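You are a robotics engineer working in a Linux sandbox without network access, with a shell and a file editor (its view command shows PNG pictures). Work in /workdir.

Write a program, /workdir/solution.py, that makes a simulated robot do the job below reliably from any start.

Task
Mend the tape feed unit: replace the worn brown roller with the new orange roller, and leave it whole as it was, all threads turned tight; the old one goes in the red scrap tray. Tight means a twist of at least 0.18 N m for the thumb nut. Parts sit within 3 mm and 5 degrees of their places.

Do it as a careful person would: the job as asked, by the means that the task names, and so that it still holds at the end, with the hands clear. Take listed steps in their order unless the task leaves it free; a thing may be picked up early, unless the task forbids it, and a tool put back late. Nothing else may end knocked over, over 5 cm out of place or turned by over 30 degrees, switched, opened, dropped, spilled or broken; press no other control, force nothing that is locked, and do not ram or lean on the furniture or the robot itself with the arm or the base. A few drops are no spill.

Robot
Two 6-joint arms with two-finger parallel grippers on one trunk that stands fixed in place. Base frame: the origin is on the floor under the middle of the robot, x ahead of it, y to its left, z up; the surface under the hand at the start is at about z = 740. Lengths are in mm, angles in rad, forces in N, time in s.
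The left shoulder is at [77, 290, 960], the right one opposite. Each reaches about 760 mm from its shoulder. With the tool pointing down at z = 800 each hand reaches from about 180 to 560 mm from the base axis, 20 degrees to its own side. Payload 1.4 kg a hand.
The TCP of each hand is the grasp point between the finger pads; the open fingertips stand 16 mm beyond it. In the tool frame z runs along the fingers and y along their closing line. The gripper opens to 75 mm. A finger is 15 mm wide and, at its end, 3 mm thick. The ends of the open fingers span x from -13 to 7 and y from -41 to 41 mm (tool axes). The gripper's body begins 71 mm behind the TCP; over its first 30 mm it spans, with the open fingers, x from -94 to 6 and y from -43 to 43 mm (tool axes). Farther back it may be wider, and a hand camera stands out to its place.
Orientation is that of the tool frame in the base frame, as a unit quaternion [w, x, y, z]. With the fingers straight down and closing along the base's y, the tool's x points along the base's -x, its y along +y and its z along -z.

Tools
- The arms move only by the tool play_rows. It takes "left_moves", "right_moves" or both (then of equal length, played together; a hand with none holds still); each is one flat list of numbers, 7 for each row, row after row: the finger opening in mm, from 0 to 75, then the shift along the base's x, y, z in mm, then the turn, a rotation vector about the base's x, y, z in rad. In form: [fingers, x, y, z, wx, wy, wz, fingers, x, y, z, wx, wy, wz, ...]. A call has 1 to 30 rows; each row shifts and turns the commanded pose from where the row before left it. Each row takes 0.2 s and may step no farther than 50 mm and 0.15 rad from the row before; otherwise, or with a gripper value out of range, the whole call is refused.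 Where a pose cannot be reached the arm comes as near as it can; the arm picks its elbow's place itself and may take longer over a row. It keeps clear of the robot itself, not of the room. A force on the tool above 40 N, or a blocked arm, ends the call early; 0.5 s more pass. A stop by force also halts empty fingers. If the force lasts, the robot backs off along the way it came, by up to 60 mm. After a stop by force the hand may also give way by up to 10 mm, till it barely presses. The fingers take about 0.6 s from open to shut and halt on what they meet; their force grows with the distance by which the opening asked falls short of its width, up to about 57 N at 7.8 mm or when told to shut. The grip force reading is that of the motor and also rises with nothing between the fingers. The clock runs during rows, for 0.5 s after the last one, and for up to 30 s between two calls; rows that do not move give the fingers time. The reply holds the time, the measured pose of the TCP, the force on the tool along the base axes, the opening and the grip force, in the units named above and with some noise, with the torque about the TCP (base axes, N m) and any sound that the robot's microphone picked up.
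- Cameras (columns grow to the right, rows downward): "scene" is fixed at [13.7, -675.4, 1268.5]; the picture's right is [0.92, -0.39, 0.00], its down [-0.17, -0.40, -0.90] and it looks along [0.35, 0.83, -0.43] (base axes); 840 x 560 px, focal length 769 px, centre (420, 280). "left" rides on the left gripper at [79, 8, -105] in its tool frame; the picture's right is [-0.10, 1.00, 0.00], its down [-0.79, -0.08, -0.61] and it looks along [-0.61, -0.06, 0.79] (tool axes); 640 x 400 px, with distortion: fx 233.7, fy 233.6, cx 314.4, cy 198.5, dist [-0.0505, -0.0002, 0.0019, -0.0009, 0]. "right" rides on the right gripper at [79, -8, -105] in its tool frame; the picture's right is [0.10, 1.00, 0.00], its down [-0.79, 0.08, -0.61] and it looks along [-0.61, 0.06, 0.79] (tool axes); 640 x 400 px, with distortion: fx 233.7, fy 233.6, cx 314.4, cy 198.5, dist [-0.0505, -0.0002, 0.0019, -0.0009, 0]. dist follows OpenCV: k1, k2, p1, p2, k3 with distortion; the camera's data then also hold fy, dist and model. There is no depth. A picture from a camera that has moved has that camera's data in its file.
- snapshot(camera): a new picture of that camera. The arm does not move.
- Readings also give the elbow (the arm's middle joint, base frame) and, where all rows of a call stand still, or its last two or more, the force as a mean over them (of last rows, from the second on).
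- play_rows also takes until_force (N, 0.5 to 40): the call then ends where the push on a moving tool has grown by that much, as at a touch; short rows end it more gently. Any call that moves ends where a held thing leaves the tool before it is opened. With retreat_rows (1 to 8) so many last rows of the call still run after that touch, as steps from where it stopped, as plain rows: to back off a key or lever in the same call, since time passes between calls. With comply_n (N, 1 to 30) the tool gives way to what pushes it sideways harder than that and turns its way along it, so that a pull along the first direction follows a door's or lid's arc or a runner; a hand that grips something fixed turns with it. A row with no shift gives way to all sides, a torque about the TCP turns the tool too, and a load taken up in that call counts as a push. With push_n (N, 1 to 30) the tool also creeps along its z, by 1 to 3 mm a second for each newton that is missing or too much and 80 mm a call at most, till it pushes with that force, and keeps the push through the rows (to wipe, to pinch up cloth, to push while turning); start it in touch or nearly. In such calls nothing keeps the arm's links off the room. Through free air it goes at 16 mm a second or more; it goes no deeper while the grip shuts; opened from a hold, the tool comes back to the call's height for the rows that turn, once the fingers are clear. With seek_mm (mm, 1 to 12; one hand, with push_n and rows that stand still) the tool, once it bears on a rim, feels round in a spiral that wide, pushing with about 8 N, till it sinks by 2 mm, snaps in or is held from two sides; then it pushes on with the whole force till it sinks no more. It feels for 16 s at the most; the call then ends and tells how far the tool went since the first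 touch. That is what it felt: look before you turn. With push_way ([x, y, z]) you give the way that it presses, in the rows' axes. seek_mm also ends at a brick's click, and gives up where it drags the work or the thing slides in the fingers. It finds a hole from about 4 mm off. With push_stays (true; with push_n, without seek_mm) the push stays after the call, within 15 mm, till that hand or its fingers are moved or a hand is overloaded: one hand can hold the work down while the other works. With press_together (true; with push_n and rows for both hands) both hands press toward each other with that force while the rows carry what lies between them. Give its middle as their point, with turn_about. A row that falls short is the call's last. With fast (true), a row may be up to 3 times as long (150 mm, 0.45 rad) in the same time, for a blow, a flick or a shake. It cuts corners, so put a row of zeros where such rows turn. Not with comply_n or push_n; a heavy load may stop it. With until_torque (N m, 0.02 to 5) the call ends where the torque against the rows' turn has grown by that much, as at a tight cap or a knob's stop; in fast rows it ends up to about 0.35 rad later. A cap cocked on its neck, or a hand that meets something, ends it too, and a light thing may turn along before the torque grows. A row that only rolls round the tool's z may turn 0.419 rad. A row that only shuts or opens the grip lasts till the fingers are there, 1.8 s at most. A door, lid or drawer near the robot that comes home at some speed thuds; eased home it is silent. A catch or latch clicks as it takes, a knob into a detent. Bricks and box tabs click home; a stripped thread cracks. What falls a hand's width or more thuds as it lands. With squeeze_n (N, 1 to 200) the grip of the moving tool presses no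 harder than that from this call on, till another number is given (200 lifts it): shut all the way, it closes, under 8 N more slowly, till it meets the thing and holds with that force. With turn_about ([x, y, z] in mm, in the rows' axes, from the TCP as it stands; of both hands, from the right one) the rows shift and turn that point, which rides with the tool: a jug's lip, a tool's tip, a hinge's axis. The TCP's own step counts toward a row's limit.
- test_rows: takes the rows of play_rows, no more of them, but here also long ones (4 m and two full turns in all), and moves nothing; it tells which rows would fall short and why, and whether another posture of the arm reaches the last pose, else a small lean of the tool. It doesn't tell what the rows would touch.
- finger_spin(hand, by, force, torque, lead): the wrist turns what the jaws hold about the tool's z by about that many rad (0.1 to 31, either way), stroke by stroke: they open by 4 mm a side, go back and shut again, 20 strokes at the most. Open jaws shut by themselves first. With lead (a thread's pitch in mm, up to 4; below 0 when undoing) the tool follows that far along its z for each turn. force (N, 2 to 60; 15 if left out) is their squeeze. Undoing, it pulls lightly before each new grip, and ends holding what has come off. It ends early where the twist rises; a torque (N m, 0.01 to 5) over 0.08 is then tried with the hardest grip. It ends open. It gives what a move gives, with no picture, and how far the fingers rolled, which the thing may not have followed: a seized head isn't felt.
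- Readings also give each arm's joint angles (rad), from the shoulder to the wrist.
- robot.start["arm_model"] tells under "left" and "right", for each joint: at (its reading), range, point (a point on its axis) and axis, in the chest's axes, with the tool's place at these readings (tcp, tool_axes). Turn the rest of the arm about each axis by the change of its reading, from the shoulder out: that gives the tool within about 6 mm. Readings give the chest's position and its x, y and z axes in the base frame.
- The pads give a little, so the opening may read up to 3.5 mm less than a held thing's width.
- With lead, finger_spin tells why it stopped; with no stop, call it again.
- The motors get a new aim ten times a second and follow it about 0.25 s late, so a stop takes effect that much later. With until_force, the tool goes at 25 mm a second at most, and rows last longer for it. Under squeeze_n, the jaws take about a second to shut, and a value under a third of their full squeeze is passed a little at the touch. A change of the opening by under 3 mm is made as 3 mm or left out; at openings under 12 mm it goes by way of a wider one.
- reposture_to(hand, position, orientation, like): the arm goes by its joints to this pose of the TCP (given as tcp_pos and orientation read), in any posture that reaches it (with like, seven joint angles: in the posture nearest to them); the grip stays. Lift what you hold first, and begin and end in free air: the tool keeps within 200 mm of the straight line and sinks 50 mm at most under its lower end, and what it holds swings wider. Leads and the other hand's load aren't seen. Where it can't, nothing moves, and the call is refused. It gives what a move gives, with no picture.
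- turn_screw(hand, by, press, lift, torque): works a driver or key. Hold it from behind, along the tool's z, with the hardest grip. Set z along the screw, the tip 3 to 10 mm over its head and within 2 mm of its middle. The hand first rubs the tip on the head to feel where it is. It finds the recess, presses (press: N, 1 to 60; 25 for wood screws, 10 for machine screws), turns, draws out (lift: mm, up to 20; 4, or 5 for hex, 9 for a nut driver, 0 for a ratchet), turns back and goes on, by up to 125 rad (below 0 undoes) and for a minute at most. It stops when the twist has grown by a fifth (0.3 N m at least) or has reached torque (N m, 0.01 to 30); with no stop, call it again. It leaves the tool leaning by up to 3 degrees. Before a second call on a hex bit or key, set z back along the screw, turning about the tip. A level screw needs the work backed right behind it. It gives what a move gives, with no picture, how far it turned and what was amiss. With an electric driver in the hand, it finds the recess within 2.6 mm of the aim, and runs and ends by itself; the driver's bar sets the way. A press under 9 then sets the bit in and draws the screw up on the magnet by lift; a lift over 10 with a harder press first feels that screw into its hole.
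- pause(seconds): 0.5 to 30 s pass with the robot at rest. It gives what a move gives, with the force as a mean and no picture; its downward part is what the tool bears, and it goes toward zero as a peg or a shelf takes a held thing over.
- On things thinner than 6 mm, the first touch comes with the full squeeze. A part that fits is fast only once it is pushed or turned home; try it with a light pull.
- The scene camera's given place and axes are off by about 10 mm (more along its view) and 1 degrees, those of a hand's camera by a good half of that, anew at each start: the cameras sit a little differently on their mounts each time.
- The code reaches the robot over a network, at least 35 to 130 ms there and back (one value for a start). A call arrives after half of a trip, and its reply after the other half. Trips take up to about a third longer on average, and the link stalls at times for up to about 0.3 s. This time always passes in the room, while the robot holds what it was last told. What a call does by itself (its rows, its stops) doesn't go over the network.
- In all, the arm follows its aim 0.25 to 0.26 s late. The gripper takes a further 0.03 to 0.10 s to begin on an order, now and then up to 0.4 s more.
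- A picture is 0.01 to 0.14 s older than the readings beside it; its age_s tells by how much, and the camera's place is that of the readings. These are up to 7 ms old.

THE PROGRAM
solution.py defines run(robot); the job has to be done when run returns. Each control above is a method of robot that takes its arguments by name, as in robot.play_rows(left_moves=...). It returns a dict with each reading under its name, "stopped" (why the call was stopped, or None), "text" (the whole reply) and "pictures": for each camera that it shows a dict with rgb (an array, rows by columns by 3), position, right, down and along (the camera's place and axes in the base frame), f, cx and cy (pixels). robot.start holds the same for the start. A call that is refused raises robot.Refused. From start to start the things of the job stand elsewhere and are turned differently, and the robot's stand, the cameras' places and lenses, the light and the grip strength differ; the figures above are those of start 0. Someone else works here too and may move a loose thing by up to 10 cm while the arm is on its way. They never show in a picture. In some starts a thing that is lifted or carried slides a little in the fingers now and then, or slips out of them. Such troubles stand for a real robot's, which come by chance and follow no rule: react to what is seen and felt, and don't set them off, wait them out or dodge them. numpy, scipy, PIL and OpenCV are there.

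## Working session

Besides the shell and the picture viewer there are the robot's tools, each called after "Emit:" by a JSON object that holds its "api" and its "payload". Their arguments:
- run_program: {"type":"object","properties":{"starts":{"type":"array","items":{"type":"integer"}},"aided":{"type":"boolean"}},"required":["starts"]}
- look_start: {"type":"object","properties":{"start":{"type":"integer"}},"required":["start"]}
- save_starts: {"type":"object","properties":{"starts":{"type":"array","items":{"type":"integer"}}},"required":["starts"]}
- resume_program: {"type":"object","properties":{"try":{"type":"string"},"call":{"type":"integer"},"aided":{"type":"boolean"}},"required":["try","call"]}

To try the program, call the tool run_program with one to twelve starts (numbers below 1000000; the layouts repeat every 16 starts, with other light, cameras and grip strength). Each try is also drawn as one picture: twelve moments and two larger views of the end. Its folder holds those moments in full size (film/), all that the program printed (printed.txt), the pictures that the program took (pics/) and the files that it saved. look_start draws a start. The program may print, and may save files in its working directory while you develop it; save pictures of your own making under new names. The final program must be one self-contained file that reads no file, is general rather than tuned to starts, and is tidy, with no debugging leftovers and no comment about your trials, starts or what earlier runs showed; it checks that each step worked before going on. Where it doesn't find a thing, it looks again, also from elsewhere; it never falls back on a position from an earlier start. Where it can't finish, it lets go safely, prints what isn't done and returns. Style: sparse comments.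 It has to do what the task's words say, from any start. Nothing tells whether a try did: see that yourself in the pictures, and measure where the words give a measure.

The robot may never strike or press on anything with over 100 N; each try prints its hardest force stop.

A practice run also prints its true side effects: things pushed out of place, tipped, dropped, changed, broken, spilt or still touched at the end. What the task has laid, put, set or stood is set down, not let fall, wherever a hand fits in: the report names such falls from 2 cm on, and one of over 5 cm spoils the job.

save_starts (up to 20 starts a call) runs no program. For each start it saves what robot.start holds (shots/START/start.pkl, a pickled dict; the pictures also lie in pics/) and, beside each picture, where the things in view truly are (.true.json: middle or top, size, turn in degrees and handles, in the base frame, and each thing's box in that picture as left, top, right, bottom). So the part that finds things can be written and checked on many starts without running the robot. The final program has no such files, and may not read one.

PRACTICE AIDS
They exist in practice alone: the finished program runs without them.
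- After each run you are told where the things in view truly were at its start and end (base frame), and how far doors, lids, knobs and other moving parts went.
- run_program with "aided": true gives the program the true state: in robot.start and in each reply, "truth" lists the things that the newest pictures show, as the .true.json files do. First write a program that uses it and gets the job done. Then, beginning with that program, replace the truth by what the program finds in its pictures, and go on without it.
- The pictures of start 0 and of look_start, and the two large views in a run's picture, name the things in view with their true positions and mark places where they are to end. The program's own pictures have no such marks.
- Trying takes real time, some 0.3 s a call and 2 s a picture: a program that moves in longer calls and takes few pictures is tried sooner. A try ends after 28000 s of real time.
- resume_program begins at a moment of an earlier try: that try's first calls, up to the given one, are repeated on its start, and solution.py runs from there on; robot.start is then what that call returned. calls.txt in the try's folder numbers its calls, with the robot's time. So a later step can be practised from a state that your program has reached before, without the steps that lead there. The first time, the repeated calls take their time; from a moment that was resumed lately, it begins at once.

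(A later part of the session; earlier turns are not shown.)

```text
truly, at the start (base frame, mm): blue pinch roller middle [367.0, -53.0, 794.0], turned -90.0 degrees; orange roller middle [290.0, -173.0, 751.0], turned 109.0 degrees; bearing bridge middle [367.0, -37.0, 814.0], turned -90.0 degrees; thumb nut middle [367.0, 25.0, 826.0], turned -90.0 degrees; thumb nut middle [367.0, -99.0, 826.0], turned -90.0 degrees; worn brown roller middle [367.0, -20.0, 791.0], turned -90.0 degrees; red scrap tray inside top [417.0, 263.0, 744.0], turned -87.0 degrees; leaflet middle [542.0, -140.0, 873.0], turned -96.0 degrees; red scrap tray middle [417.0, 263.0, 757.0], turned -87.0 degrees
truly, at the end (base frame, mm): blue pinch roller middle [367.0, -53.0, 794.0], turned -90.0 degrees; orange roller middle [367.0, -20.0, 791.0], turned 108.0 degrees; bearing bridge middle [367.0, -37.0, 814.0], turned -91.0 degrees; thumb nut middle [367.0, 25.0, 826.0], turned -119.0 degrees; thumb nut middle [367.0, -99.0, 826.0], turned -92.0 degrees; worn brown roller middle [417.0, 261.0, 755.0], turned -89.0 degrees; red scrap tray inside top [417.0, 263.0, 744.0], turned -87.0 degrees; red scrap tray middle [417.0, 263.0, 757.0], turned -87.0 degrees; leaflet middle [542.0, -140.0, 873.0], turned -96.0 degrees
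-7.8  5.1  1.4] tq 0.06 g 24.7  
#304 480.8 l shut<run_down pad [378.5  31.6 830.5] yaw 70 F [ 3.2 -0.6  2.4] tq 0.03 g 25.0  
#305 483.4 l run_down<screw_on pad [378.8  30.4 830.3] yaw -150 F [-6.6  5.7  0.1] tq 0.07 g 25.0  
#306 487.1 l shut<run_down pad [378.2  31.7 829.6] yaw 70 F [-3.1  4.9 -0.4] tq -0.01 g 24.7  
#307 489.6 l run_down<screw_on pad [378.9  30.3 829.3] yaw -149 F [-6.6  4.4 -0.1] tq 0.27 g 24.7  
#308 493.4 l shut<run_down pad [378.7  32.7 829.1] yaw 70 F [1.4 0.  2.9] tq -0.01 g 24.4  
#309 494.3 l run_down<screw_on pad [379.4  33.1 828.9] yaw 61 F [-3.3  5.2  0.3] tq -0.17 g 24.4 stopped in row 2 (left hand): the torque grew by the amount asked; the commanded pose is now the measured one 
#310 495.4 l run_down<screw_on pad [380.   30.6 831.4] yaw 71 F [-2.1  2.7 -0.9] tq -0.08 g 40.3  
#311 look look_at_unit<run_down<screw_on unit 1.00(1.00)/0.66 sighted True shift [1.3 2.1 2.7] [-1.3 -4.   0.9]
     lift 0.3 nut 0.98(0.97)/1.00 err [0.  0.5 0.3] tilt 0/0
#312 496.9 l move<tighten pad [377.8  29.6 830.3] yaw 54 F [ 5.4 -4.9 -0.9] tq 0.02 g 40.3  
#313 498.2 l shut<tighten pad [378.7  30.1 830.7] yaw 54 F [-2.2  1.  -0.5] tq 0.01 g 24.7  
#314 499.4 l tighten<screw_on pad [379.1  30.1 830.6] yaw 46 F [ 4.1 -5.3 -0.7] tq 0.4 g 24.7  
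#315 500.5 l tighten<screw_on pad [380.3  31.2 830.3] yaw 36 F [ 6.4 -5.   0.3] tq 0.32 g 25.0  
#316 501.6 l tighten<screw_on pad [381.   31.4 829.6] yaw 26 F [-4.5  5.2  1.1] tq 0.19 g 24.4  
#317 502.8 l tighten<screw_on pad [382.   31.4 829.3] yaw 17 F [-4.3  3.9 -0.2] tq 0.53 g 24.4  
#318 503.9 l tighten<screw_on pad [383.4  30.6 829.4] yaw 8 F [ 5.5 -4.4  0.6] tq 0.54 g 24.7  
#319 505.1 l tighten<screw_on pad [381.5  30.1 829.1] yaw -3 F [ 4.6 -5.4  0. ] tq 0.3 g 25.0  
#320 506.2 l tighten<screw_on pad [382.4  30.1 829. ] yaw -13 F [ 4.9 -4.3 -0.1] tq 0.31 g 24.4  
#321 507.3 l tighten<screw_on pad [383.4  28.8 828.8] yaw -21 F [-3.5  3.4  0.8] tq 0.54 g 24.7  
#322 508.3 l release<tighten pad [380.3  30.9 829.6] yaw -24 F [ 3.  -1.9 -1.8] tq 0.03 g 39.8  
#323 509.0 l move<screw_on pad [379.6  30.4 861.2] yaw -24 F [ 0.2  0.9 -2.7] tq -0.03 g 39.8  
Done: screw the second thumb nut tight.
#324 509.8 l release<withdraw pad [379.6  30.4 861.2] yaw -24 F [ 0.6  0.3 -3. ] tq -0.05 g 39.8  
#325 512.7 l move<travel pad [300.8 379.3 971.9] yaw 1 F [-3.4 -1.6 -1.9] tq 0.03 g 39.8  
#326 513.4 r release<withdraw pad [ 301.3 -380.1  968. ] yaw 0 F [-0.1  1.   0.2] tq 0.02 g 39.5  
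wall 832.1142394542694

start 13: the program ran to its end; ended at 230 s after 134 calls; force stops 0; side effects: none; picture: runs/019_start13/film.png
truly, at the start (base frame, mm): blue pinch roller middle [467.0, -103.0, 794.0], turned -90.0 degrees; orange roller middle [427.0, -425.0, 751.0], turned -115.0 degrees; bearing bridge middle [467.0, -87.0, 814.0], turned -90.0 degrees; thumb nut middle [467.0, -25.0, 826.0], turned -90.0 degrees; thumb nut middle [467.0, -149.0, 826.0], turned -90.0 degrees; worn brown roller middle [467.0, -70.0, 791.0], turned -90.0 degrees; red scrap tray inside top [517.0, 213.0, 744.0], turned -87.0 degrees; red scrap tray middle [517.0, 213.0, 757.0], turned -87.0 degrees
truly, at the end (base frame, mm): blue pinch roller middle [467.0, -103.0, 794.0], turned -90.0 degrees; orange roller middle [427.0, -425.0, 751.0], turned -115.0 degrees; bearing bridge middle [380.0, 88.0, 744.0], turned -90.0 degrees; thumb nut middle [363.0, -44.0, 748.0], turned -50.0 degrees; thumb nut middle [364.0, -135.0, 748.0], turned -99.0 degrees; worn brown roller middle [407.0, -221.0, 751.0], turned 106.0 degrees; red scrap tray inside top [517.0, 213.0, 744.0], turned -87.0 degrees; red scrap tray middle [517.0, 213.0, 757.0], turned -87.0 degrees
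13.1] yaw 90 F [-3.8 -2.8  0.6] tq -0.06 g 45.6  
#115 look look_at_unit<reach_in<pick unit 0.99(0.97)/0.45 sighted True shift [ 0.9 -4.5 -0. ] [-2.3  0.7  2.1]
#116 200.3 r move<reach_in pad [461.1 -75.7 792.1] yaw 90 F [ 0.4 -0.3  1.9] tq -0.07 g 45.6  
#117 201.7 r shut<pick pad [462.6 -75.8 791.3] yaw 90 F [5.  3.5 2.7] tq -0.02 g 31.1  
#118 204.1 r pull<pick pad [462.1 -75.6 833.8] yaw 90 F [-1.7 -0.7 -2.6] tq -0.05 g 31.1  
#119 205.0 r move<pick pad [462.5 -75.7 862.3] yaw 90 F [-0.3  1.  -2.5] tq -0.05 g 31.1  
Stopped, because there is no room to put the worn roller down. Not done: put the worn roller in the scrap tray; put the orange roller on; put the bridge back; screw the first thumb nut tight; screw the second thumb nut tight.
#120 215.4 r move<travel pad [ 402.1 -225.7  864.4] yaw -74 F [ 3.9  1.  -0.9] tq 0.01 g 31.1  
#121 look park<withdraw roll 0.87(0.86)/0.67 unit 0.00(0.00)/0.00 unit 1.00(0.99)/0.40 sighted True shift [-3.1 -0.   0.5] [-1.4  2.2  2.4] grasp [ 0.7 -0.  -1.1] [-0.3 -0.6  0.1] load [ -67.5 -126.3   74.7] -164.2 err [-0.3  1.1  0.7] tilt 1/2
#122 217.6 r move<set_down pad [ 402.2 -226.5  761.1] yaw -75 F [-0.9  0.8  2.8] tq -0.05 g 31.1  
#123 218.3 r sink<set_down pad [ 402.1 -226.1  758.1] yaw -75 F [-0.8  0.1  1.1] tq 0.0 g 31.1  
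#124 219.1 r sink<set_down pad [ 402.  -225.9  755.2] yaw -75 F [-0.2 -0.4  1.3] tq 0.01 g 31.1  
#125 219.9 r sink<set_down pad [ 402.5 -226.3  752.3] yaw -75 F [ 0.4 -0.6  0.8] tq -0.01 g 31.1  
#126 220.7 r sink<set_down pad [ 401.8 -226.4  749.5] yaw -75 F [-0.4  0.1  2.3] tq -0.03 g 31.1  
#127 221.5 r sink<set_down pad [ 401.6 -227.1  748.9] yaw -75 F [ 1.9  1.5 10.2] tq -0.03 g 31.1  
#128 222.3 r sink<set_down pad [ 401.4 -226.6  748.3] yaw -75 F [-4.4  0.1 15.5] tq -0.05 g 31.1  
#129 223.1 r sink<set_down pad [ 401.9 -226.3  749.1] yaw -75 F [0.2 0.2 8.7] tq 0.03 g 31.1  
#130 224.1 r release<set_down pad [ 400.6 -226.4  747.5] yaw -75 F [-1.  -0.7  4.2] tq 0.02 g 46.1  
#131 225.4 r move<set_down pad [ 399.9 -226.6  864.1] yaw -75 F [ 0.8 -0.3 -2.7] tq 0.02 g 46.1  
#132 look find<park<withdraw unit 1.00(1.00)/0.36 sighted True shift [-3.2 -1.1  0.2] [-1.4  2.2  2.2]
     spot worn roller True roll 0.99(0.99)/1.00 [ -59.7 -133.9  -39.2] err [0.3 0.6 0.8] tilt 0/0
#133 226.4 r release<withdraw pad [ 400.  -227.3  864.3] yaw -75 F [-0.1 -0.4 -2.4] tq -0.03 g 46.1  
#134 229.6 r move<travel pad [ 300.6 -381.2  969.3] yaw -0 F [-0.8 -0.3 -3. ] tq -0.02 g 46.1  
wall 387.17760610580444

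start 14: the program ran to its end; ended at 577 s after 367 calls; force stops 0; side effects: none; picture: runs/019_start14/film.png
truly, at the start (base frame, mm): blue pinch roller middle [467.0, -3.0, 794.0], turned -90.0 degrees; orange roller middle [331.0, -33.0, 751.0], turned 159.0 degrees; bearing bridge middle [467.0, 13.0, 814.0], turned -90.0 degrees; thumb nut middle [467.0, 75.0, 826.0], turned -90.0 degrees; thumb nut middle [467.0, -49.0, 826.0], turned -90.0 degrees; worn brown roller middle [467.0, 30.0, 791.0], turned -90.0 degrees; red scrap tray inside top [517.0, 313.0, 744.0], turned -87.0 degrees; red scrap tray middle [517.0, 313.0, 757.0], turned -87.0 degrees
truly, at the end (base frame, mm): blue pinch roller middle [467.0, -3.0, 794.0], turned -90.0 degrees; orange roller middle [467.0, 30.0, 791.0], turned 69.0 degrees; bearing bridge middle [467.0, 13.0, 814.0], turned -90.0 degrees; thumb nut middle [467.0, 75.0, 826.0], turned -87.0 degrees; thumb nut middle [467.0, -49.0, 826.0], turned 163.0 degrees; worn brown roller middle [519.0, 316.0, 755.0], turned -76.0 degrees; red scrap tray inside top [517.0, 313.0, 744.0], turned -87.0 degrees; red scrap tray middle [517.0, 313.0, 757.0], turned -87.0 degrees
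 -0.3] tq 0.08 g 24.7  
#345 538.4 l shut<run_down pad [466.   75.8 832.2] yaw 80 F [ 1.4 -0.2  0.4] tq -0.01 g 24.7  
#346 541.0 l run_down<screw_on pad [464.7  77.5 831.8] yaw -139 F [-7.7  3.4 -0.3] tq 0.04 g 24.7  
#347 545.4 l shut<run_down pad [466.   76.2 832. ] yaw 80 F [-1.1  0.9 -0.4] tq -0.04 g 25.2  
#348 548.0 l run_down<screw_on pad [464.7  77.4 831.2] yaw -139 F [-9.1  4.9  0.4] tq 0.05 g 25.0  
#349 552.4 l shut<run_down pad [465.7  75.9 831.2] yaw 80 F [-4.5  3.8 -0.7] tq -0.04 g 25.0  
#350 555.2 l run_down<screw_on pad [464.9  77.2 830.9] yaw -133 F [ 6.5 -3.   1.6] tq -0.12 g 25.0 stopped in row 10 (left hand): the torque grew by the amount asked; the commanded pose is now the measured one 
#351 558.0 l run_down<screw_on pad [465.1  77.2 832.3] yaw 81 F [-7.6  5.9 -0.2] tq -0.05 g 39.8  
#352 look look_at_unit<run_down<screw_on unit 1.00(0.99)/0.67 sighted True shift [0.8 0.2 1.2] [ 1.2  0.3 -1.6]
     lift -0.07 nut 0.95(0.95)/1.00 err [ 0.   0.5 -0.1] tilt 0/0
#353 559.5 l move<tighten pad [464.2  76.4 829.1] yaw 64 F [-2.4  1.3 -0.8] tq 0.05 g 39.8  
#354 560.9 l shut<tighten pad [466.7  76.  831.1] yaw 64 F [-2.9  1.6  0.3] tq -0.02 g 24.7  
#355 562.0 l tighten<screw_on pad [466.3  74.9 831.4] yaw 56 F [ 6.1 -4.   1.8] tq 0.27 g 24.7  
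#356 563.3 l tighten<screw_on pad [467.1  76.2 831.7] yaw 47 F [ 7.2 -5.8  1. ] tq 0.51 g 24.7  
#357 564.5 l tighten<screw_on pad [467.5  75.6 831.2] yaw 36 F [ 3.4 -1.5  2.9] tq 0.31 g 25.0  
#358 565.7 l tighten<screw_on pad [468.2  76.  831.4] yaw 26 F [ 6.7 -4.2  2.9] tq 0.21 g 24.7  
#359 566.9 l tighten<screw_on pad [469.3  75.5 831.7] yaw 17 F [ 5.2 -3.6  2.2] tq 0.4 g 24.4  
#360 568.1 l tighten<screw_on pad [467.6  75.5 831.4] yaw 7 F [ 0.7 -0.5  1.6] tq 0.38 g 25.0  
#361 569.2 l tighten<screw_on pad [469.2  74.4 831.5] yaw -3 F [-4.5  2.6  0.2] tq 0.31 g 24.7  
#362 570.4 l tighten<screw_on pad [468.7  74.  831.4] yaw -12 F [ 1.  -0.9 -0.2] tq 0.35 g 24.4  
#363 571.4 l release<tighten pad [465.9  76.6 830.6] yaw -14 F [-1.5  1.7 -1.6] tq 0.08 g 40.3  
#364 572.2 l move<screw_on pad [466.4  76.3 861.4] yaw -14 F [-3.8  2.1 -3.1] tq 0.0 g 40.3  
Done: screw the second thumb nut tight.
#365 573.0 l release<withdraw pad [467.   75.8 862.6] yaw -14 F [-1.   0.5 -1.2] tq -0.01 g 40.3  
#366 576.0 l move<travel pad [298.8 379.5 971.8] yaw 0 F [-2.7 -0.7 -2.2] tq 0.02 g 40.3  
#367 576.8 r release<withdraw pad [ 300.7 -379.6  974.2] yaw 1 F [0.1 0.3 0.2] tq -0.03 g 39.8  
wall 884.0197744369507
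```

```bash
cd /workdir && wc -l dev/main.py dev/harness.py && cat dev/harness.py && ls runs | tail -15
```

```text
 1353 dev/main.py
  103 dev/harness.py
 1456 total
"""Dev only: records every reply, can replay an earlier try, prints details."""
import sys, pickle, os, time, traceback, json
sys.path.insert(0,'/workdir/dev')
import numpy as np
np.set_printoptions(precision=1,suppress=True,linewidth=220,legacy='1.25')
class End(BaseException): pass
class Rec:
    def __init__(s, robot, replay=None, upto=None):
        s.robot=robot; s.log=[]; s.old=[]; s.truth={}; s.n=0; s.Refused=getattr(robot,'Refused',type('R',(Exception,),{}))
        if replay:
            L=load(replay); s.start=L[0][2]; s.old=L[1:]
            if robot is not None: upto=min(range(1,len(L)),key=lambda i:abs(L[i][2].get('time',-9)-robot.start['time'])) if upto is None else upto
            if upto: s.old=s.old[:upto]
        else: s.start=robot.start
        s.f=open('log.pkl','wb') if robot is not None else None
        s.keep('start',{},s.start)
    def keep(s,name,kw,r):
        if s.f: pickle.dump((name,kw,r),s.f); s.f.flush()
        s.last=r
    def __getattr__(s,name):
        def call(**kw):
            s.n+=1
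            if s.old:
                n,k,r=s.old.pop(0)
                if n!=name or set(k)!=set(kw): print('REPLAY MISMATCH',s.n,n,name,list(k),list(kw)); raise End()
            elif s.robot is None: raise End()
            else: r=getattr(s.robot,name)(**kw)
            s.keep(name,kw,r); return r
        return call
def load(run):
    L=[]; f=open(f'/workdir/runs/{run}/log.pkl','rb')
    while True:
        try: L.append(pickle.load(f))
        except Exception: return L
def instrument(m,rec):
    deg=np.degrees
    def caller():
        f=sys._getframe(2); n=[]
        while f and len(n)<3:
            if f.f_code.co_filename.endswith('main.py') and f.f_code.co_name not in('<lambda>','attempt','run'): n.append(f.f_code.co_name)
            f=f.f_back
        return '<'.join(n)
    note=m.Hand.note
    def n2(s,r):
        note(s,r); h=s.name
        if hasattr(s,'aim'):
            T=s.pose(); x=[k for k in r if 'out of reach' in k]
            print(f"#{rec.n} {r['time']:.1f} {h[0]} {caller()[5:]} pad {m.apply(T,m.PAD)} yaw {deg(m.yaw_of(T)):.0f} F {np.array(r[h+'_wrist_force'])} tq {r[h+'_wrist_torque'][2]} g {s.width}",(r['stopped'] or '')[:110],r[x[0]] if x else '',*[f'{k}: {r[k]}' for k in r if 'sound' in k or 'heard' in k or 'micro' in k])
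    m.Hand.note=n2
    fit=m.View.fit
    def f2(s,outline,*a,**k):
        f=fit(s,outline,*a,**k); s.__dict__.setdefault('fits',[]).append((outline,f)); FITS.append((getattr(getattr(outline,'__self__',None),'name','fingers').split()[-1][:4],f)); return f
    m.View.fit=f2; FITS=[]
    def flush():
        F=sorted(FITS,key=lambda f:-f[1].merit)[:3] if len(FITS)>4 else FITS; t=(f'[{len(FITS)}] ' if len(FITS)>4 else '')+' '.join(f'{n} {f.match:.2f}({f.merit:.2f})/{f.seen:.2f}' for n,f in F); FITS.clear(); return t
    NAMES={'orange roller':'orange roller','worn roller':'worn brown roller','bridge':'bearing bridge','thumb nut':'thumb nut','scrap tray':'red scrap tray'}
    st=rec.start.get('truth'); U0=None
    if st:
        c=[t['centre'] for t in st if t['name']=='red scrap tray inside' and 0] 
        n=[t['centre'] for t in st if t['name']=='bearing bridge']
        if n: U0=np.array(n[0])-[0,-.5,34]
    def vs(job,part,T):
        tr=[t for t in rec.last.get('truth') or [] if t['name']==NAMES[part.name]]
        if not tr or U0 is None: return ''
        p=m.apply(m.inv(job.unit.pose)@T,[0,0,part.height/2]); t=min(tr,key=lambda t:np.linalg.norm(t['centre']-U0-p))
        return f"err {p-(t['centre']-U0)} tilt {deg(np.arccos(np.clip(T[2,2],-1,1))):.0f}/{t['tilt']}"
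    look=m.Job.look
    def l2(s,h):
        FITS.clear(); v=look(s,h); rec.view=v; rec.job=s
        if v is None: print("look None",flush()); return v
        t=f"#{rec.n} look {caller()} {flush()} sighted {v.sighted} shift {h.shift} {deg(m.rotvec(h.tilt))}"
        if h.holding:
            D=m.inv(h.part.grasp)@h.grasp; L=m.inv(s.unit.pose)@h.load_pose()
            t+=f" grasp {h.grasp[:3,3]-h.part.grasp[:3,3]} {deg(m.rotvec(h.grasp[:3,:3]@h.part.grasp[:3,:3].T))} load {L[:3,3]} {deg(m.yaw_of(L)):.1f} {vs(s,h.part,h.load_pose())}"
        print(t)
        if HOOK: HOOK[0](rec,s,h,v)
        return v
    m.Job.look=l2
    spot=m.Job.spot
    def s2(s,v,th,*a,**k):
        r=spot(s,v,th,*a,**k); print('     spot',th.name,r,flush(),(m.inv(s.unit.pose)@th.pose)[:3,3] if r else '',vs(s,th,th.pose) if r else ''); return r
    m.Job.spot=s2
    lp=m.Job.lift_on_pin
    def p2(s,v,part):
        r=lp(s,v,part); print('     lift',r and round(r,2),flush(),vs(s,part,m.raised(part.seat,r)) if r is not None else ''); return r
    m.Job.lift_on_pin=p2
HOOK=[]
def module(path):
    import types
    m=types.ModuleType('main'); m.SRC=open(path).read(); exec(compile(m.SRC,'main.py','exec'),m.__dict__); return m
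def go(robot,replay=None,upto=None,patch=None,current=False):
    used=f'/workdir/runs/{replay}/used.txt'
    m=module(used if robot is None and not current and os.path.exists(used) else '/workdir/dev/main.py')
    if robot is not None: open('used.txt','w').write(m.SRC)
    rec=Rec(robot,replay,upto); instrument(m,rec); rec.m=m
    if patch: patch(m,rec)
    t=time.time()
    try: m.run(rec)
    except End: print('END')
    except Exception: traceback.print_exc(file=sys.stdout)
    print('wall',time.time()-t)
    return rec
if __name__=='__main__': go(None,sys.argv[1],current=len(sys.argv)>2)
017_start1
018_start1
018_start12
019_start10
019_start11
019_start13
019_start14
019_start2
019_start3
019_start4
019_start5
019_start6
019_start7
019_start8
019_start9
```

```bash
cd /workdir && sed -n 1,520p dev/main.py
```

```text
"""Mends the tape feed unit: nuts off, bridge off, rollers swapped, bridge on, nuts tight.

Lengths are in mm, angles in rad. Poses are 4 x 4 matrices. Things are found by fitting their outlines
to the hand cameras' pictures; the unit also serves as the landmark that corrects the arms' readings.
"""
import cv2
import numpy as np
from scipy.ndimage import distance_transform_edt, gaussian_filter1d
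from scipy.spatial.transform import Rotation

UP = np.array([0.0, 0.0, 1.0])
TABLE = 740.0
PLATE = TABLE + 40
TRAVEL = PLATE + 85
STUD, STUD_TOP, AXLE, AXLE_TOP = 62.0, 47.0, 16.5, 37.0
BRIDGE_SEAT, NUT_SEAT, THREAD_START, PITCH = 30.0, 38.0, 44.0, 1.0

LEAN, LEANS = np.radians(-15), np.radians([-45, -30, -15, 0, 15, 35])
PAD = np.array([-1.0, 0.0, 11.0])
WRIST = np.array([-44.0, 0.0, -130.0])
FINGER = np.array([(6.1, 21.95, -45.8), (6.1, 14.2, -27.4), (5.9, 7.45, -10.5), (5.75, 2.65, 16.8),
                   (5.05, 0.15, 16.9), (-5.25, 0.05, 16.5), (-18.0, 0.05, 2.2), (-49.7, 2.15, -33.1)])
ARROW = [(-22.05, -2.35), (-22.05, 2.35), (-34.9, 2.35), (-34.9, 5.9), (-46.1, 0), (-34.9, -5.9), (-34.9, -2.35)]
BLOOM = {'white': 0.55}
CELL = 2.5


class Setback(Exception):
    """A step did not work, but may when tried again."""


class Impasse(Exception):
    """The job cannot be finished."""


# Geometry

def turn(w):
    return Rotation.from_rotvec(w).as_matrix()


def rotvec(R):
    return Rotation.from_matrix(R).as_rotvec()


def pose(p=(0, 0, 0), R=np.eye(3)):
    T = np.eye(4)
    T[:3, :3], T[:3, 3] = R, p
    return T


def upright(p, yaw=0.0):
    return pose(p, turn(yaw * UP))


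def inv(T):
    return pose(-T[:3, :3].T @ T[:3, 3], T[:3, :3].T)


def apply(T, X):
    return np.asarray(X) @ T[:3, :3].T + T[:3, 3]


def raised(T, dz):
    return pose(dz * UP) @ T


def yaw_of(T):
    return np.arctan2(-T[0, 1], T[1, 1])


def level(T):
    return upright(T[:3, 3], yaw_of(T))


def wrap(angle):
    return (angle + np.pi) % (2 * np.pi) - np.pi


def apart(A, B):
    return np.linalg.norm(A[:2, 3] - B[:2, 3])


def grid(*axes):
    return np.stack(np.meshgrid(*axes, indexing='ij'), -1).reshape(-1, len(axes))


def hand_pose(point, yaw, lean=LEAN):
    """The tool pointing down with its pads at the point."""
    R = turn(yaw * UP) @ np.diag([-1.0, 1, -1]) @ turn([0, lean, 0])
    return pose(point - R @ PAD, R)


def aloft(T):
    """The tool's pose, raised so that it clears the unit."""
    return raised(T, max(TRAVEL - apply(T, PAD)[2], 0))


def tool_pose(part, grasp, T, yaw):
    """Where the tool is when it holds the part at T, turned as near to the yaw as the part's symmetry allows."""
    spin, middle = wrap(yaw - yaw_of(T @ inv(grasp))), apply(T, part.middle)
    return upright(middle, spin if part.round else np.pi * round(spin / np.pi)) @ pose(-middle) @ T @ inv(grasp)


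def box_gap(X, box):
    T, low, high = box
    Y = apply(inv(T), X)
    d = np.maximum(low - Y, Y - high)
    return np.linalg.norm(np.maximum(d, 0), axis=-1) + np.minimum(d.max(-1), 0)


def behind(eye, X, low, high):
    d = X - eye + 1e-9
    a, b = (low - eye) / d, (high - eye) / d
    return np.minimum(a, b).max(1) < np.minimum(np.maximum(a, b).min(1), 0.999)


CELLS = np.stack(np.meshgrid(np.arange(110, 680, CELL), np.arange(-620, 620, CELL), indexing='ij'), -1)


def cell_value(field, X):
    i = np.round((X[..., :2] - CELLS[0, 0]) / CELL).astype(int)
    i = np.clip(i, 0, np.array(field.shape) - 1)
    return field[i[..., 0], i[..., 1]]


# Outlines: for an eye in the thing's frame, a list of (colour layer, points, directions)

def line(a, b, n, margin=None):
    a, b = np.array(a, float), np.array(b, float)
    margin = 0.5 / n if margin is None else margin
    return a + np.linspace(margin, 1 - margin, n)[:, None] * (b - a), np.tile((b - a) / np.linalg.norm(b - a), (n, 1))


def join(pieces):
    return np.vstack([p[0] for p in pieces]), np.vstack([p[1] for p in pieces])


def circle(r, z, at=(0, 0), n=24, sense=1):
    a = np.arange(n) * 2 * np.pi / n
    u = np.c_[np.cos(a), np.sin(a)]
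    return np.c_[at + r * u, np.full(n, z)], sense * np.c_[-u[:, 1], u[:, 0], 0 * a]


def drum(eye, r, z0, z1, n=60):
    X, D = circle(r, 0, n=n)
    facing = ((eye - X) * X)[:, :2].sum(1) > 0
    pieces = [(X[facing != seen] + z * UP, D[facing != seen] * (sense if seen else -sense))
              for z, seen, sense in ((z1, eye[2] > z1, 1), (z0, eye[2] < z0, -1))]
    count = int(np.ceil(n * (z1 - z0) / (2 * np.pi * r) * np.linalg.norm(eye[:2]) / np.linalg.norm(eye)))
    for i in np.flatnonzero(facing != np.roll(facing, 1)):
        top, bottom = X[i] + z1 * UP, X[i] + z0 * UP
        pieces.append(line(top, bottom, count) if facing[i] else line(bottom, top, count))
    return join(pieces)


def clear_of(eye, piece, r, z0, z1):
    """The points that show neither before nor behind the drum."""
    X, D = piece
    ray = (X - eye) / np.linalg.norm(X - eye, axis=1)[:, None]
    P = X[:, None] + np.arange(-25, 25.1, 0.5)[:, None] * ray[:, None]
    keep = ~((np.hypot(P[..., 0], P[..., 1]) < r) & (P[..., 2] > z0) & (P[..., 2] < z1)).any(1)
    return X[keep], D[keep]


def face(eye, r, height, n, sense=1):
    """A circle on that end of a round part which shows, if one shows well enough."""
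    rise = (eye[2] - height / 2) / np.linalg.norm(eye)
    X, D = circle(r, height * (rise > 0), n=n, sense=sense * np.sign(rise))
    return (X, D) if abs(rise) > 0.45 else (X[:0], D[:0])


def block(eye, a, b, z0, z1, n=30, margin=0.05):
    c = [(a, -b), (a, b), (-a, b), (-a, -b)]
    z = np.where([eye[0] > a, eye[1] > b, eye[0] < -a, eye[1] < -b], z0, z1)
    return join([line((*c[i], z[i]), (*c[(i + 1) % 4], z[i]), n, margin) for i in range(4)])


def fingers_outline(opening):
    counts = [8, 8, 8, 2, 4, 10, 10]
    X, D = join([line(FINGER[i], FINGER[i + 1], n, 0.3 if n == 2 else None) for i, n in enumerate(counts)])
    X[:, 1] += opening / 2
    return lambda eye: [('dark', np.vstack([X, X * [1, -1, 1]]), np.vstack([D, D * [-1, 1, -1]]))]


# Things

class Thing:
    """Its frame lies in the middle of its underside, with y along its length."""
    tilts, profile, tints, wobble = (0,), None, None, 0.0

    def __init__(self, name):
        self.name, self.round, self.middle = name, self.width == self.length, self.height / 2 * UP
        self.hull = np.vstack([circle(r, z)[0] for r, z in self.profile]) if self.round else self.corners()
        self.pose, self.seat, self.entry = None, None, None
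        self.mounted = self.lost = False

    def loose_outline(self, eye):
        return self.outline(eye)

    def box(self):
        half = np.array([self.width, self.length, 0]) / 2
        return self.pose, -half, half + self.height * UP

    def corners(self):
        return grid([-self.width / 2, self.width / 2], [-self.length / 2, self.length / 2], [0, self.height])

    def footing(self):
        """The point under its middle that is as low as its lowest."""
        return np.r_[apply(self.pose, self.middle)[:2], apply(self.pose, self.hull)[:, 2].min()]

    def stands(self):
        return self.pose[2, 2] > 0.998

    def on_unit(self):
        return self.footing()[2] > (TABLE + PLATE) / 2

    def resting(self, R):
        """Its pose, turned by R, on a footing at the origin."""
        return pose((*-(R @ self.middle)[:2], -(self.hull @ R[2]).min()), R)

    def ways_to_rest(self):
        return [self.resting(turn(yaw * UP) @ turn([0, np.radians(tilt), 0]))
                for tilt in self.tilts for yaw in (np.arange(12) * np.pi / 6 if tilt % 180 else [0])]

    def has_tint(self, view, T):
        low, high = self.tints
        tint = view.tint(T, circle(0.38 * self.width, self.tint_height)[0])
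        return np.all((tint > low) & (tint < high))

    def stamp(self, yaw, margin):
        reach = np.ceil((np.hypot(self.width, self.length) / 2 + 15) / CELL)
        axis = np.arange(-reach, reach + 1) * CELL
        X = grid(axis, axis, [0]) @ turn(yaw * UP)
        if self.round:
            inside = np.linalg.norm(X, axis=1) < self.width / 2 + margin
        else:
            inside = (abs(X[:, 0]) < self.width / 2 + margin) & (abs(X[:, 1]) < self.length / 2 + margin)
        return inside.reshape(len(axis), -1).astype(np.float32)


class Unit(Thing):
    """Its frame lies on top of the plate, and the red arrow points along -x."""
    width, length, height, layer = 100, 170, 0, 'white'

    def outline(self, eye):
        arrow = join([line((*ARROW[i], 0), (*ARROW[(i + 1) % 7], 0), n, 0.25 if n > 1 else 0.5)
                      for i, n in enumerate([1, 4, 1, 4, 4, 1, 4])])
        X, D = block(eye, 44, 84.65, -40, -40)
        keep = (abs(X[:, 1]) > 62) & (abs(X[:, 0]) > 14)
        feet = [(X[keep], D[keep])]
        for y in (-96.85, 96.85):
            X, D = block(eye - [0, y, 0], 12.05, 10, -40, -36.4, 6)
            X[:, 1] += y
            keep = (abs(X[:, 1]) > 87) & ~behind(eye, X, (-47, -84, -40), (47, 84, 0))
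            feet.append((X[keep], D[keep]))
        X, D = join(feet)
        keep = ~behind(eye, X, (-52, -87, -7), (52, 87, 1))
        screws = [circle(1.55, 2.3, at, 6) for at in grid([-35.95, 35.95], [-72.9, 72.9])]
        pieces = dict(white=block(eye, 50.1, 84.85, -6, 0), red=arrow, dark=join(screws + [(X[keep], D[keep])]))
        fittings = [((-15, -77, 29), (15, 77, 40)), ((-17, -33, 0), (17, 33, 30))]
        for y in (-STUD, STUD):
            fittings += [((-14, y - 14, 38), (14, y + 14, 60)), ((-8, y - 8, 0), (8, y + 8, 30))]
        outline = []
        for layer, (X, D) in pieces.items():
            shown = ~np.any([behind(eye, X, *box) for box in fittings], 0)
            outline.append((layer, X[shown], D[shown]))
        return outline


class Tray(Thing):
    width, length, height, layer = 110, 130, 35, 'red'
    tints, tint_height = [(0.3, -0.15), (1.5, 0.17)], 5

    def outline(self, eye):
        return [('red', *block(eye, 55, 65, 35, 35, 15, 0.15))]


class Part(Thing):
    """A thing that is handled. A grasp is its pose in the tool's frame."""
    reversible = True

    def __init__(self, name, tints=None):
        super().__init__(name)
        self.tints, self.opening = tints or self.tints, self.width + 15
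        self.grasp = inv(hand_pose(self.grip * UP, np.pi / 2))

    def span(self, grasp):
        return self.height if abs(grasp[1, 2]) > 0.8 else self.width

    def upright_lean(self, grasp):
        """The lean of the hand that would stand it up."""
        axis = -grasp[:3, 2] if self.reversible and grasp[2, 2] > 0 else grasp[:3, 2]
        return None if abs(axis[1]) > 0.6 else np.arctan2(axis[0], -axis[2])

    def grip_pose(self, yaw, lean):
        """The tool's pose for a grip, at the nearest yaw that suits the way it lies."""
        if not self.round:
            return self.pose @ hand_pose(self.grip * UP, np.copysign(np.pi / 2, wrap(yaw - yaw_of(self.pose))), lean)
        if self.stands():
            return hand_pose(apply(self.pose, self.grip * UP), yaw, lean)
        if self.pose[2, 2] > -0.99:
            yaw += wrap(4 * (np.arctan2(self.pose[1, 2], self.pose[0, 2]) - yaw)) / 4
        return hand_pose(np.maximum(apply(self.pose, self.middle), self.footing() + 11 * UP), yaw, lean)


class Bridge(Part):
    width, length, height, layer, grip, squeeze = 26, 150, 8, 'white', 6, 40
    tints, tint_height, wobble = [(-0.3, -0.25), (0.2, 0.2)], 8, 0.08

    def ways_to_rest(self):
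        return [self.resting(turn([pitch, 0, 0])) for pitch in (0, 0.13, -0.13, 0.26, -0.26, 0.4, -0.4)]

    def outline(self, eye):
        X, D = circle(12.6, 8, n=36)
        X[:, 1] += 61.7 * np.sign(X[:, 1].round(6))
        sides = [line((12.6, -STUD, 8), (12.6, STUD, 8), 25), line((-12.6, STUD, 8), (-12.6, -STUD, 8), 25)]
        holes = [circle(r, 8, (0, side * y), 12, -1) for r, y in ((3.65, STUD), (4.5, AXLE)) for side in (-1, 1)]
        return [('white', *join([(X, D)] + sides + holes))]


class Roller(Part):
    width, length, height, layer, grip, squeeze = 31, 31, 22, 'red', 11, 30
    tilts, profile, tint_height = (0, 90), [(15.75, 0), (15.75, 22)], 20

    def outline(self, eye):
        return [('warm', *join([drum(eye, 15.75, 1.5, 20.6), face(eye, 8, 22, 24, -1)]))]


class Nut(Part):
    width, length, height, layer, grip, squeeze = 25, 25, 16, 'brass', 12.5, 40
    tilts, profile, reversible = (0, 45, 90, 180), [(7, 0), (12.5, 5.4), (12.5, 16)], False
    tints, tint_height = [(-0.6, 0.2), (0.37, 3)], 14

    def outline(self, eye):
        return [('yellow', *drum(eye, 12.45, 5.4, 15.8)), ('dark', *face(eye, 3.2, 16, 16))]

    def loose_outline(self, eye):
        """On the table the nut mirrors the green, and stands out only by its lack of blue."""
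        head, collar = (12.55, 5.4, 15.8), (7, 0, 5.4)
        shape = join([clear_of(eye, drum(eye, *head), *collar), clear_of(eye, drum(eye, *collar, 36), *head)])
        return [('brass', *shape), ('dark', *face(eye, 3.1, 16, 16))]


# Vision

class Fit:
    def __init__(self, pose, match=0.0, seen=0.0, strain=0.0):
        self.pose, self.match, self.seen, self.merit = pose, match, seen, match - 0.01 * strain


class View:
    """One picture. Poses are in the camera's frame, except where place (the camera's own pose) is used."""

    def __init__(self, picture):
        self.picture, self.place = picture, None
        self.sighted = self.load_seen = False
        self.rgb = picture['rgb'].astype(np.float32)
        r, g, b = np.moveaxis(self.rgb, 2, 0)
        self.layers = dict(white=0.7 * r + 0.3 * b, red=r - g, warm=r - b, yellow=(r + g) / 2 - b,
                           dark=-(r + 2 * g + b) / 4, brass=150 * (np.maximum(r, g) - b) / (np.maximum(r, g) + 15))
        self.hidden = np.zeros(r.shape, np.uint8)

    def project(self, X):
        p = self.picture
        x, y = np.moveaxis(np.clip(X[..., :2] / np.maximum(X[..., 2:], 1e-3), -4, 4), -1, 0)
        k1, k2, p1, p2, k3 = p.get('dist', np.zeros(5))
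        r2 = np.minimum(x * x + y * y, 4.2)
        k = 1 + r2 * (k1 + r2 * (k2 + r2 * k3))
        return np.stack([p['f'] * (x * k + 2 * p1 * x * y + p2 * (r2 + 2 * x * x)) + p['cx'],
                         p.get('fy', p['f']) * (y * k + p1 * (r2 + 2 * y * y) + 2 * p2 * x * y) + p['cy']], -1)

    def cover(self, mask, X, hull=True):
        u = np.round(self.project(X)).astype(np.int32)
        u = cv2.convexHull(u) if hull else u
        cv2.fillPoly(mask, [u], 1)
        cv2.polylines(mask, [u], True, 1, 5)
        return mask

    def hide_hand(self, tool, opening):
        finger = np.vstack([(7, 31, -72), (7, 31, -57), (6.5, 27, -53), FINGER, (-85, 0, -60), (-40, 0, -72)])
        for side in (1, -1):
            self.cover(self.hidden, apply(tool, (finger + [0, opening / 2, 0]) * [1, side, 1]), hull=False)
        half = max(opening / 2 + 31, 47)
        self.cover(self.hidden, apply(tool, grid([7], [-half, half], [-57, -110])))

    @staticmethod
    def pixel(image, u):
        i = np.clip(np.round(u).astype(int), 0, [image.shape[1] - 1, image.shape[0] - 1])
        return image[i[..., 1], i[..., 0]]

    def shown(self, u, mask):
        return (u > 4).all(-1) & (u < np.array(mask.shape[::-1]) - 5).all(-1) & (self.pixel(mask, u) == 0)

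    def normals(self, T, X, D):
        u = self.project(apply(T, X))
        t = self.project(apply(T, X + 0.2 * D)) - u
        t /= np.linalg.norm(t, axis=1)[:, None] + 1e-9
        return u, np.c_[-t[:, 1], t[:, 0]]

    def edges(self, layer, u, n, reach):
        """The steepest fall of the layer along each normal."""
        d = np.arange(-reach - 2, reach + 2.01, 0.25)
        P, t = u[:, None] + d[:, None] * n[:, None], np.c_[n[:, 1], -n[:, 0]][:, None]
        profile = sum(cv2.remap(self.layers[layer], (P + k * t).astype(np.float32), None, cv2.INTER_LINEAR,
                                borderMode=cv2.BORDER_REPLICATE) for k in (-1, 0, 1)) / 3
        fall, d = -4 * gaussian_filter1d(profile, 2.5, axis=1, order=1)[:, 7:-7], d[7:-7]
        peak = (fall[:, 1:-1] >= fall[:, :-2]) & (fall[:, 1:-1] > fall[:, 2:])
        merit = np.where(peak, (fall * np.exp(-0.5 * (d / reach) ** 2))[:, 1:-1], -1)
        i = merit.argmax(1) + 1
        a, b, c = (fall[np.arange(len(u)), i + k] for k in (-1, 0, 1))
        offset = d[i] + 0.125 * np.clip((a - c) / np.minimum(a - 2 * b + c, -1e-6), -1, 1) + BLOOM.get(layer, 0)
        return u + offset[:, None] * n, (merit.max(1) > 0) & (b > 5)

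    def best_shift(self, outline, T, shifts, mask):
        score = np.zeros(len(shifts))
        for layer, X, D in outline(inv(T)[:3, 3]):
            slope = np.stack(np.gradient(cv2.GaussianBlur(self.layers[layer], (0, 0), 2))[::-1], -1)
            u = self.project(apply(T, X) + shifts[:, None])
            fall = -(self.pixel(slope, u) * self.normals(T, X, D)[1]).sum(-1)
            score += (np.clip(fall, -4, 8) * self.shown(u, mask)).sum(1)
        return shifts[score.argmax()]

    def fit(self, outline, A, B, spread, shifts=None, reaches=(5, 3, 2, 2), mask=None, swell=0.2, within=0.8):
        """Fits A @ step @ B to the picture. Spread is the expected size of the step; shifts are tried first."""
        mask = self.hidden if mask is None else mask
        spread, x = np.r_[spread, swell], np.zeros(7)
        if shifts is not None:
            x[:3] = self.best_shift(outline, A @ B, shifts @ A[:3, :3].T, mask) @ A[:3, :3] / spread[:3]

        def place(x):
            return A @ pose(x[:3] * spread[:3], turn(x[3:6] * spread[3:6])) @ B

        def miss(x):
            return ((self.project(apply(place(x), X)) - edge) * normal).sum(1) + swells * x[6] * swell

        for reach in reaches:
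            T, found, shown = place(x), [], []
            for k, (layer, X, D) in enumerate(piece for piece in outline(inv(T)[:3, 3]) if len(piece[1])):
                u, normal = self.normals(T, X, D)
                edge, ok = self.edges(layer, u, normal, reach)
                shown.append(self.shown(u, mask))
                ok &= shown[-1]
                found.append((X[ok], edge[ok], normal[ok], np.full(ok.sum(), k == 0)))
            X, edge, normal, swells = (np.concatenate(column) for column in zip(*found))
            if len(X) < 12:
                return Fit(T)
            for _ in range(4):
                r = miss(x)
                J = np.array([(miss(x + 1e-3 * d) - r) * 1e3 for d in np.eye(7)]).T
                w = min(6, 16 / reach) / (1 + (5 * r / reach) ** 2)
                x = x - np.linalg.solve(J.T @ (w[:, None] * J) + np.eye(7), J.T @ (w * r) + x)
        shown = np.concatenate(shown)
        return Fit(place(x), (abs(miss(x)) < within).sum() / shown.sum(), shown.mean(), x[:6] @ x[:6] + min(x[6] ** 2, 4))

    def from_above(self, z, mask):
        """The picture laid onto the cells at height z: pixels, and which of them show."""
        u = self.project(apply(inv(self.place), np.dstack([CELLS, np.full(CELLS.shape[:2], z)])))
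        return u, self.shown(u, mask)

    def green(self, u):
        r, g, b = np.moveaxis(self.pixel(cv2.GaussianBlur(self.rgb, (0, 0), 1.5), u), -1, 0)
        return (g - r > 0.12 * g + 3) & (g > b)

    def tint(self, T, X):
        """Redness and yellowness at those of the points that show."""
        u = self.project(apply(T, X))
        u = u[self.shown(u, self.hidden)]
        if len(u) < len(X) / 3:
            return np.full(2, np.nan)
        r, g, b = np.median(self.pixel(self.rgb, u), 0)
        return np.array([r - g, g - b]) / np.clip(r, 30, 190)

    def blobs(self, thing, z, mask, on_green, count=6):
        """Poses at height z where a patch of the thing's size stands out in the thing's colour."""
        u, shown = self.from_above(z, mask)
        shown = shown.astype(np.float32)
        image, green = self.pixel(self.layers[thing.layer], u) * shown, self.green(u) * shown
        yaws = [0.0] if thing.round else np.radians(np.arange(-90, 90, 7.5))
        scores = []
        for yaw in yaws:
            core, rim = thing.stamp(yaw, 0), thing.stamp(yaw, 14) - thing.stamp(yaw, 3)
            in_core, core_shown = (cv2.filter2D(a, -1, core / core.sum()) for a in (image, shown))
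            in_rim, rim_green, rim_shown = (cv2.filter2D(a, -1, rim / rim.sum()) for a in (image, green, shown))
            fair = (core_shown > 0.45) & (rim_shown > 0.3) & (rim_green >= on_green * rim_shown)
            scores.append(fair * (in_core / (core_shown + 0.05) - in_rim / (rim_shown + 0.05)))
        score, best = np.max(scores, 0), np.argmax(scores, 0)
        for _ in range(count):
            i = np.unravel_index(score.argmax(), score.shape)
            if score[i] < 15:
                return
            yield upright((*CELLS[i], z), yaws[best[i]])
            score[np.linalg.norm(CELLS - CELLS[i], axis=2) < 0.8 * thing.width] = 0


# The robot

class Arm:
    """Kinematics, to tell beforehand which poses can be reached."""

    def __init__(self, start, name):
        model, chest = start['arm_model'][name], np.array(start['chest position'])
        live = np.ptp(model['range'], axis=1) > 0
        self.at, self.range, self.axis = (np.array(model[key])[live] for key in ('at', 'range', 'axis'))
        self.point = np.array(model['point'])[live] + chest
        self.tool = pose(model['tcp'] + chest, Rotation.from_matrix(np.transpose(model['tool_axes'])).as_matrix())

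    def forward(self, q):
        R, t, axes, points = np.tile(np.eye(3), (len(q), 1, 1)), np.zeros((len(q), 3)), [], []
        for i, (axis, point) in enumerate(zip(self.axis, self.point)):
            axes.append(R @ axis)
            points.append(R @ point + t)
            R = R @ turn(np.outer(q[:, i] - self.at[i], axis))
            t = points[-1] - R @ point
        return R @ self.tool[:3, 3] + t, R @ self.tool[:3, :3], np.stack(axes, 1), np.stack(points, 1)

    def margin(self, T):
        """How far the joints stay from their limits at each pose; below 0 it is out of reach."""
        d, d0 = T[:, :2, 3] - self.point[0, :2], self.point[3, :2] - self.point[0, :2]
        q = np.tile([0, 0.5, 1.8, 0.9, 1.57, 0], (len(T), 1))
```

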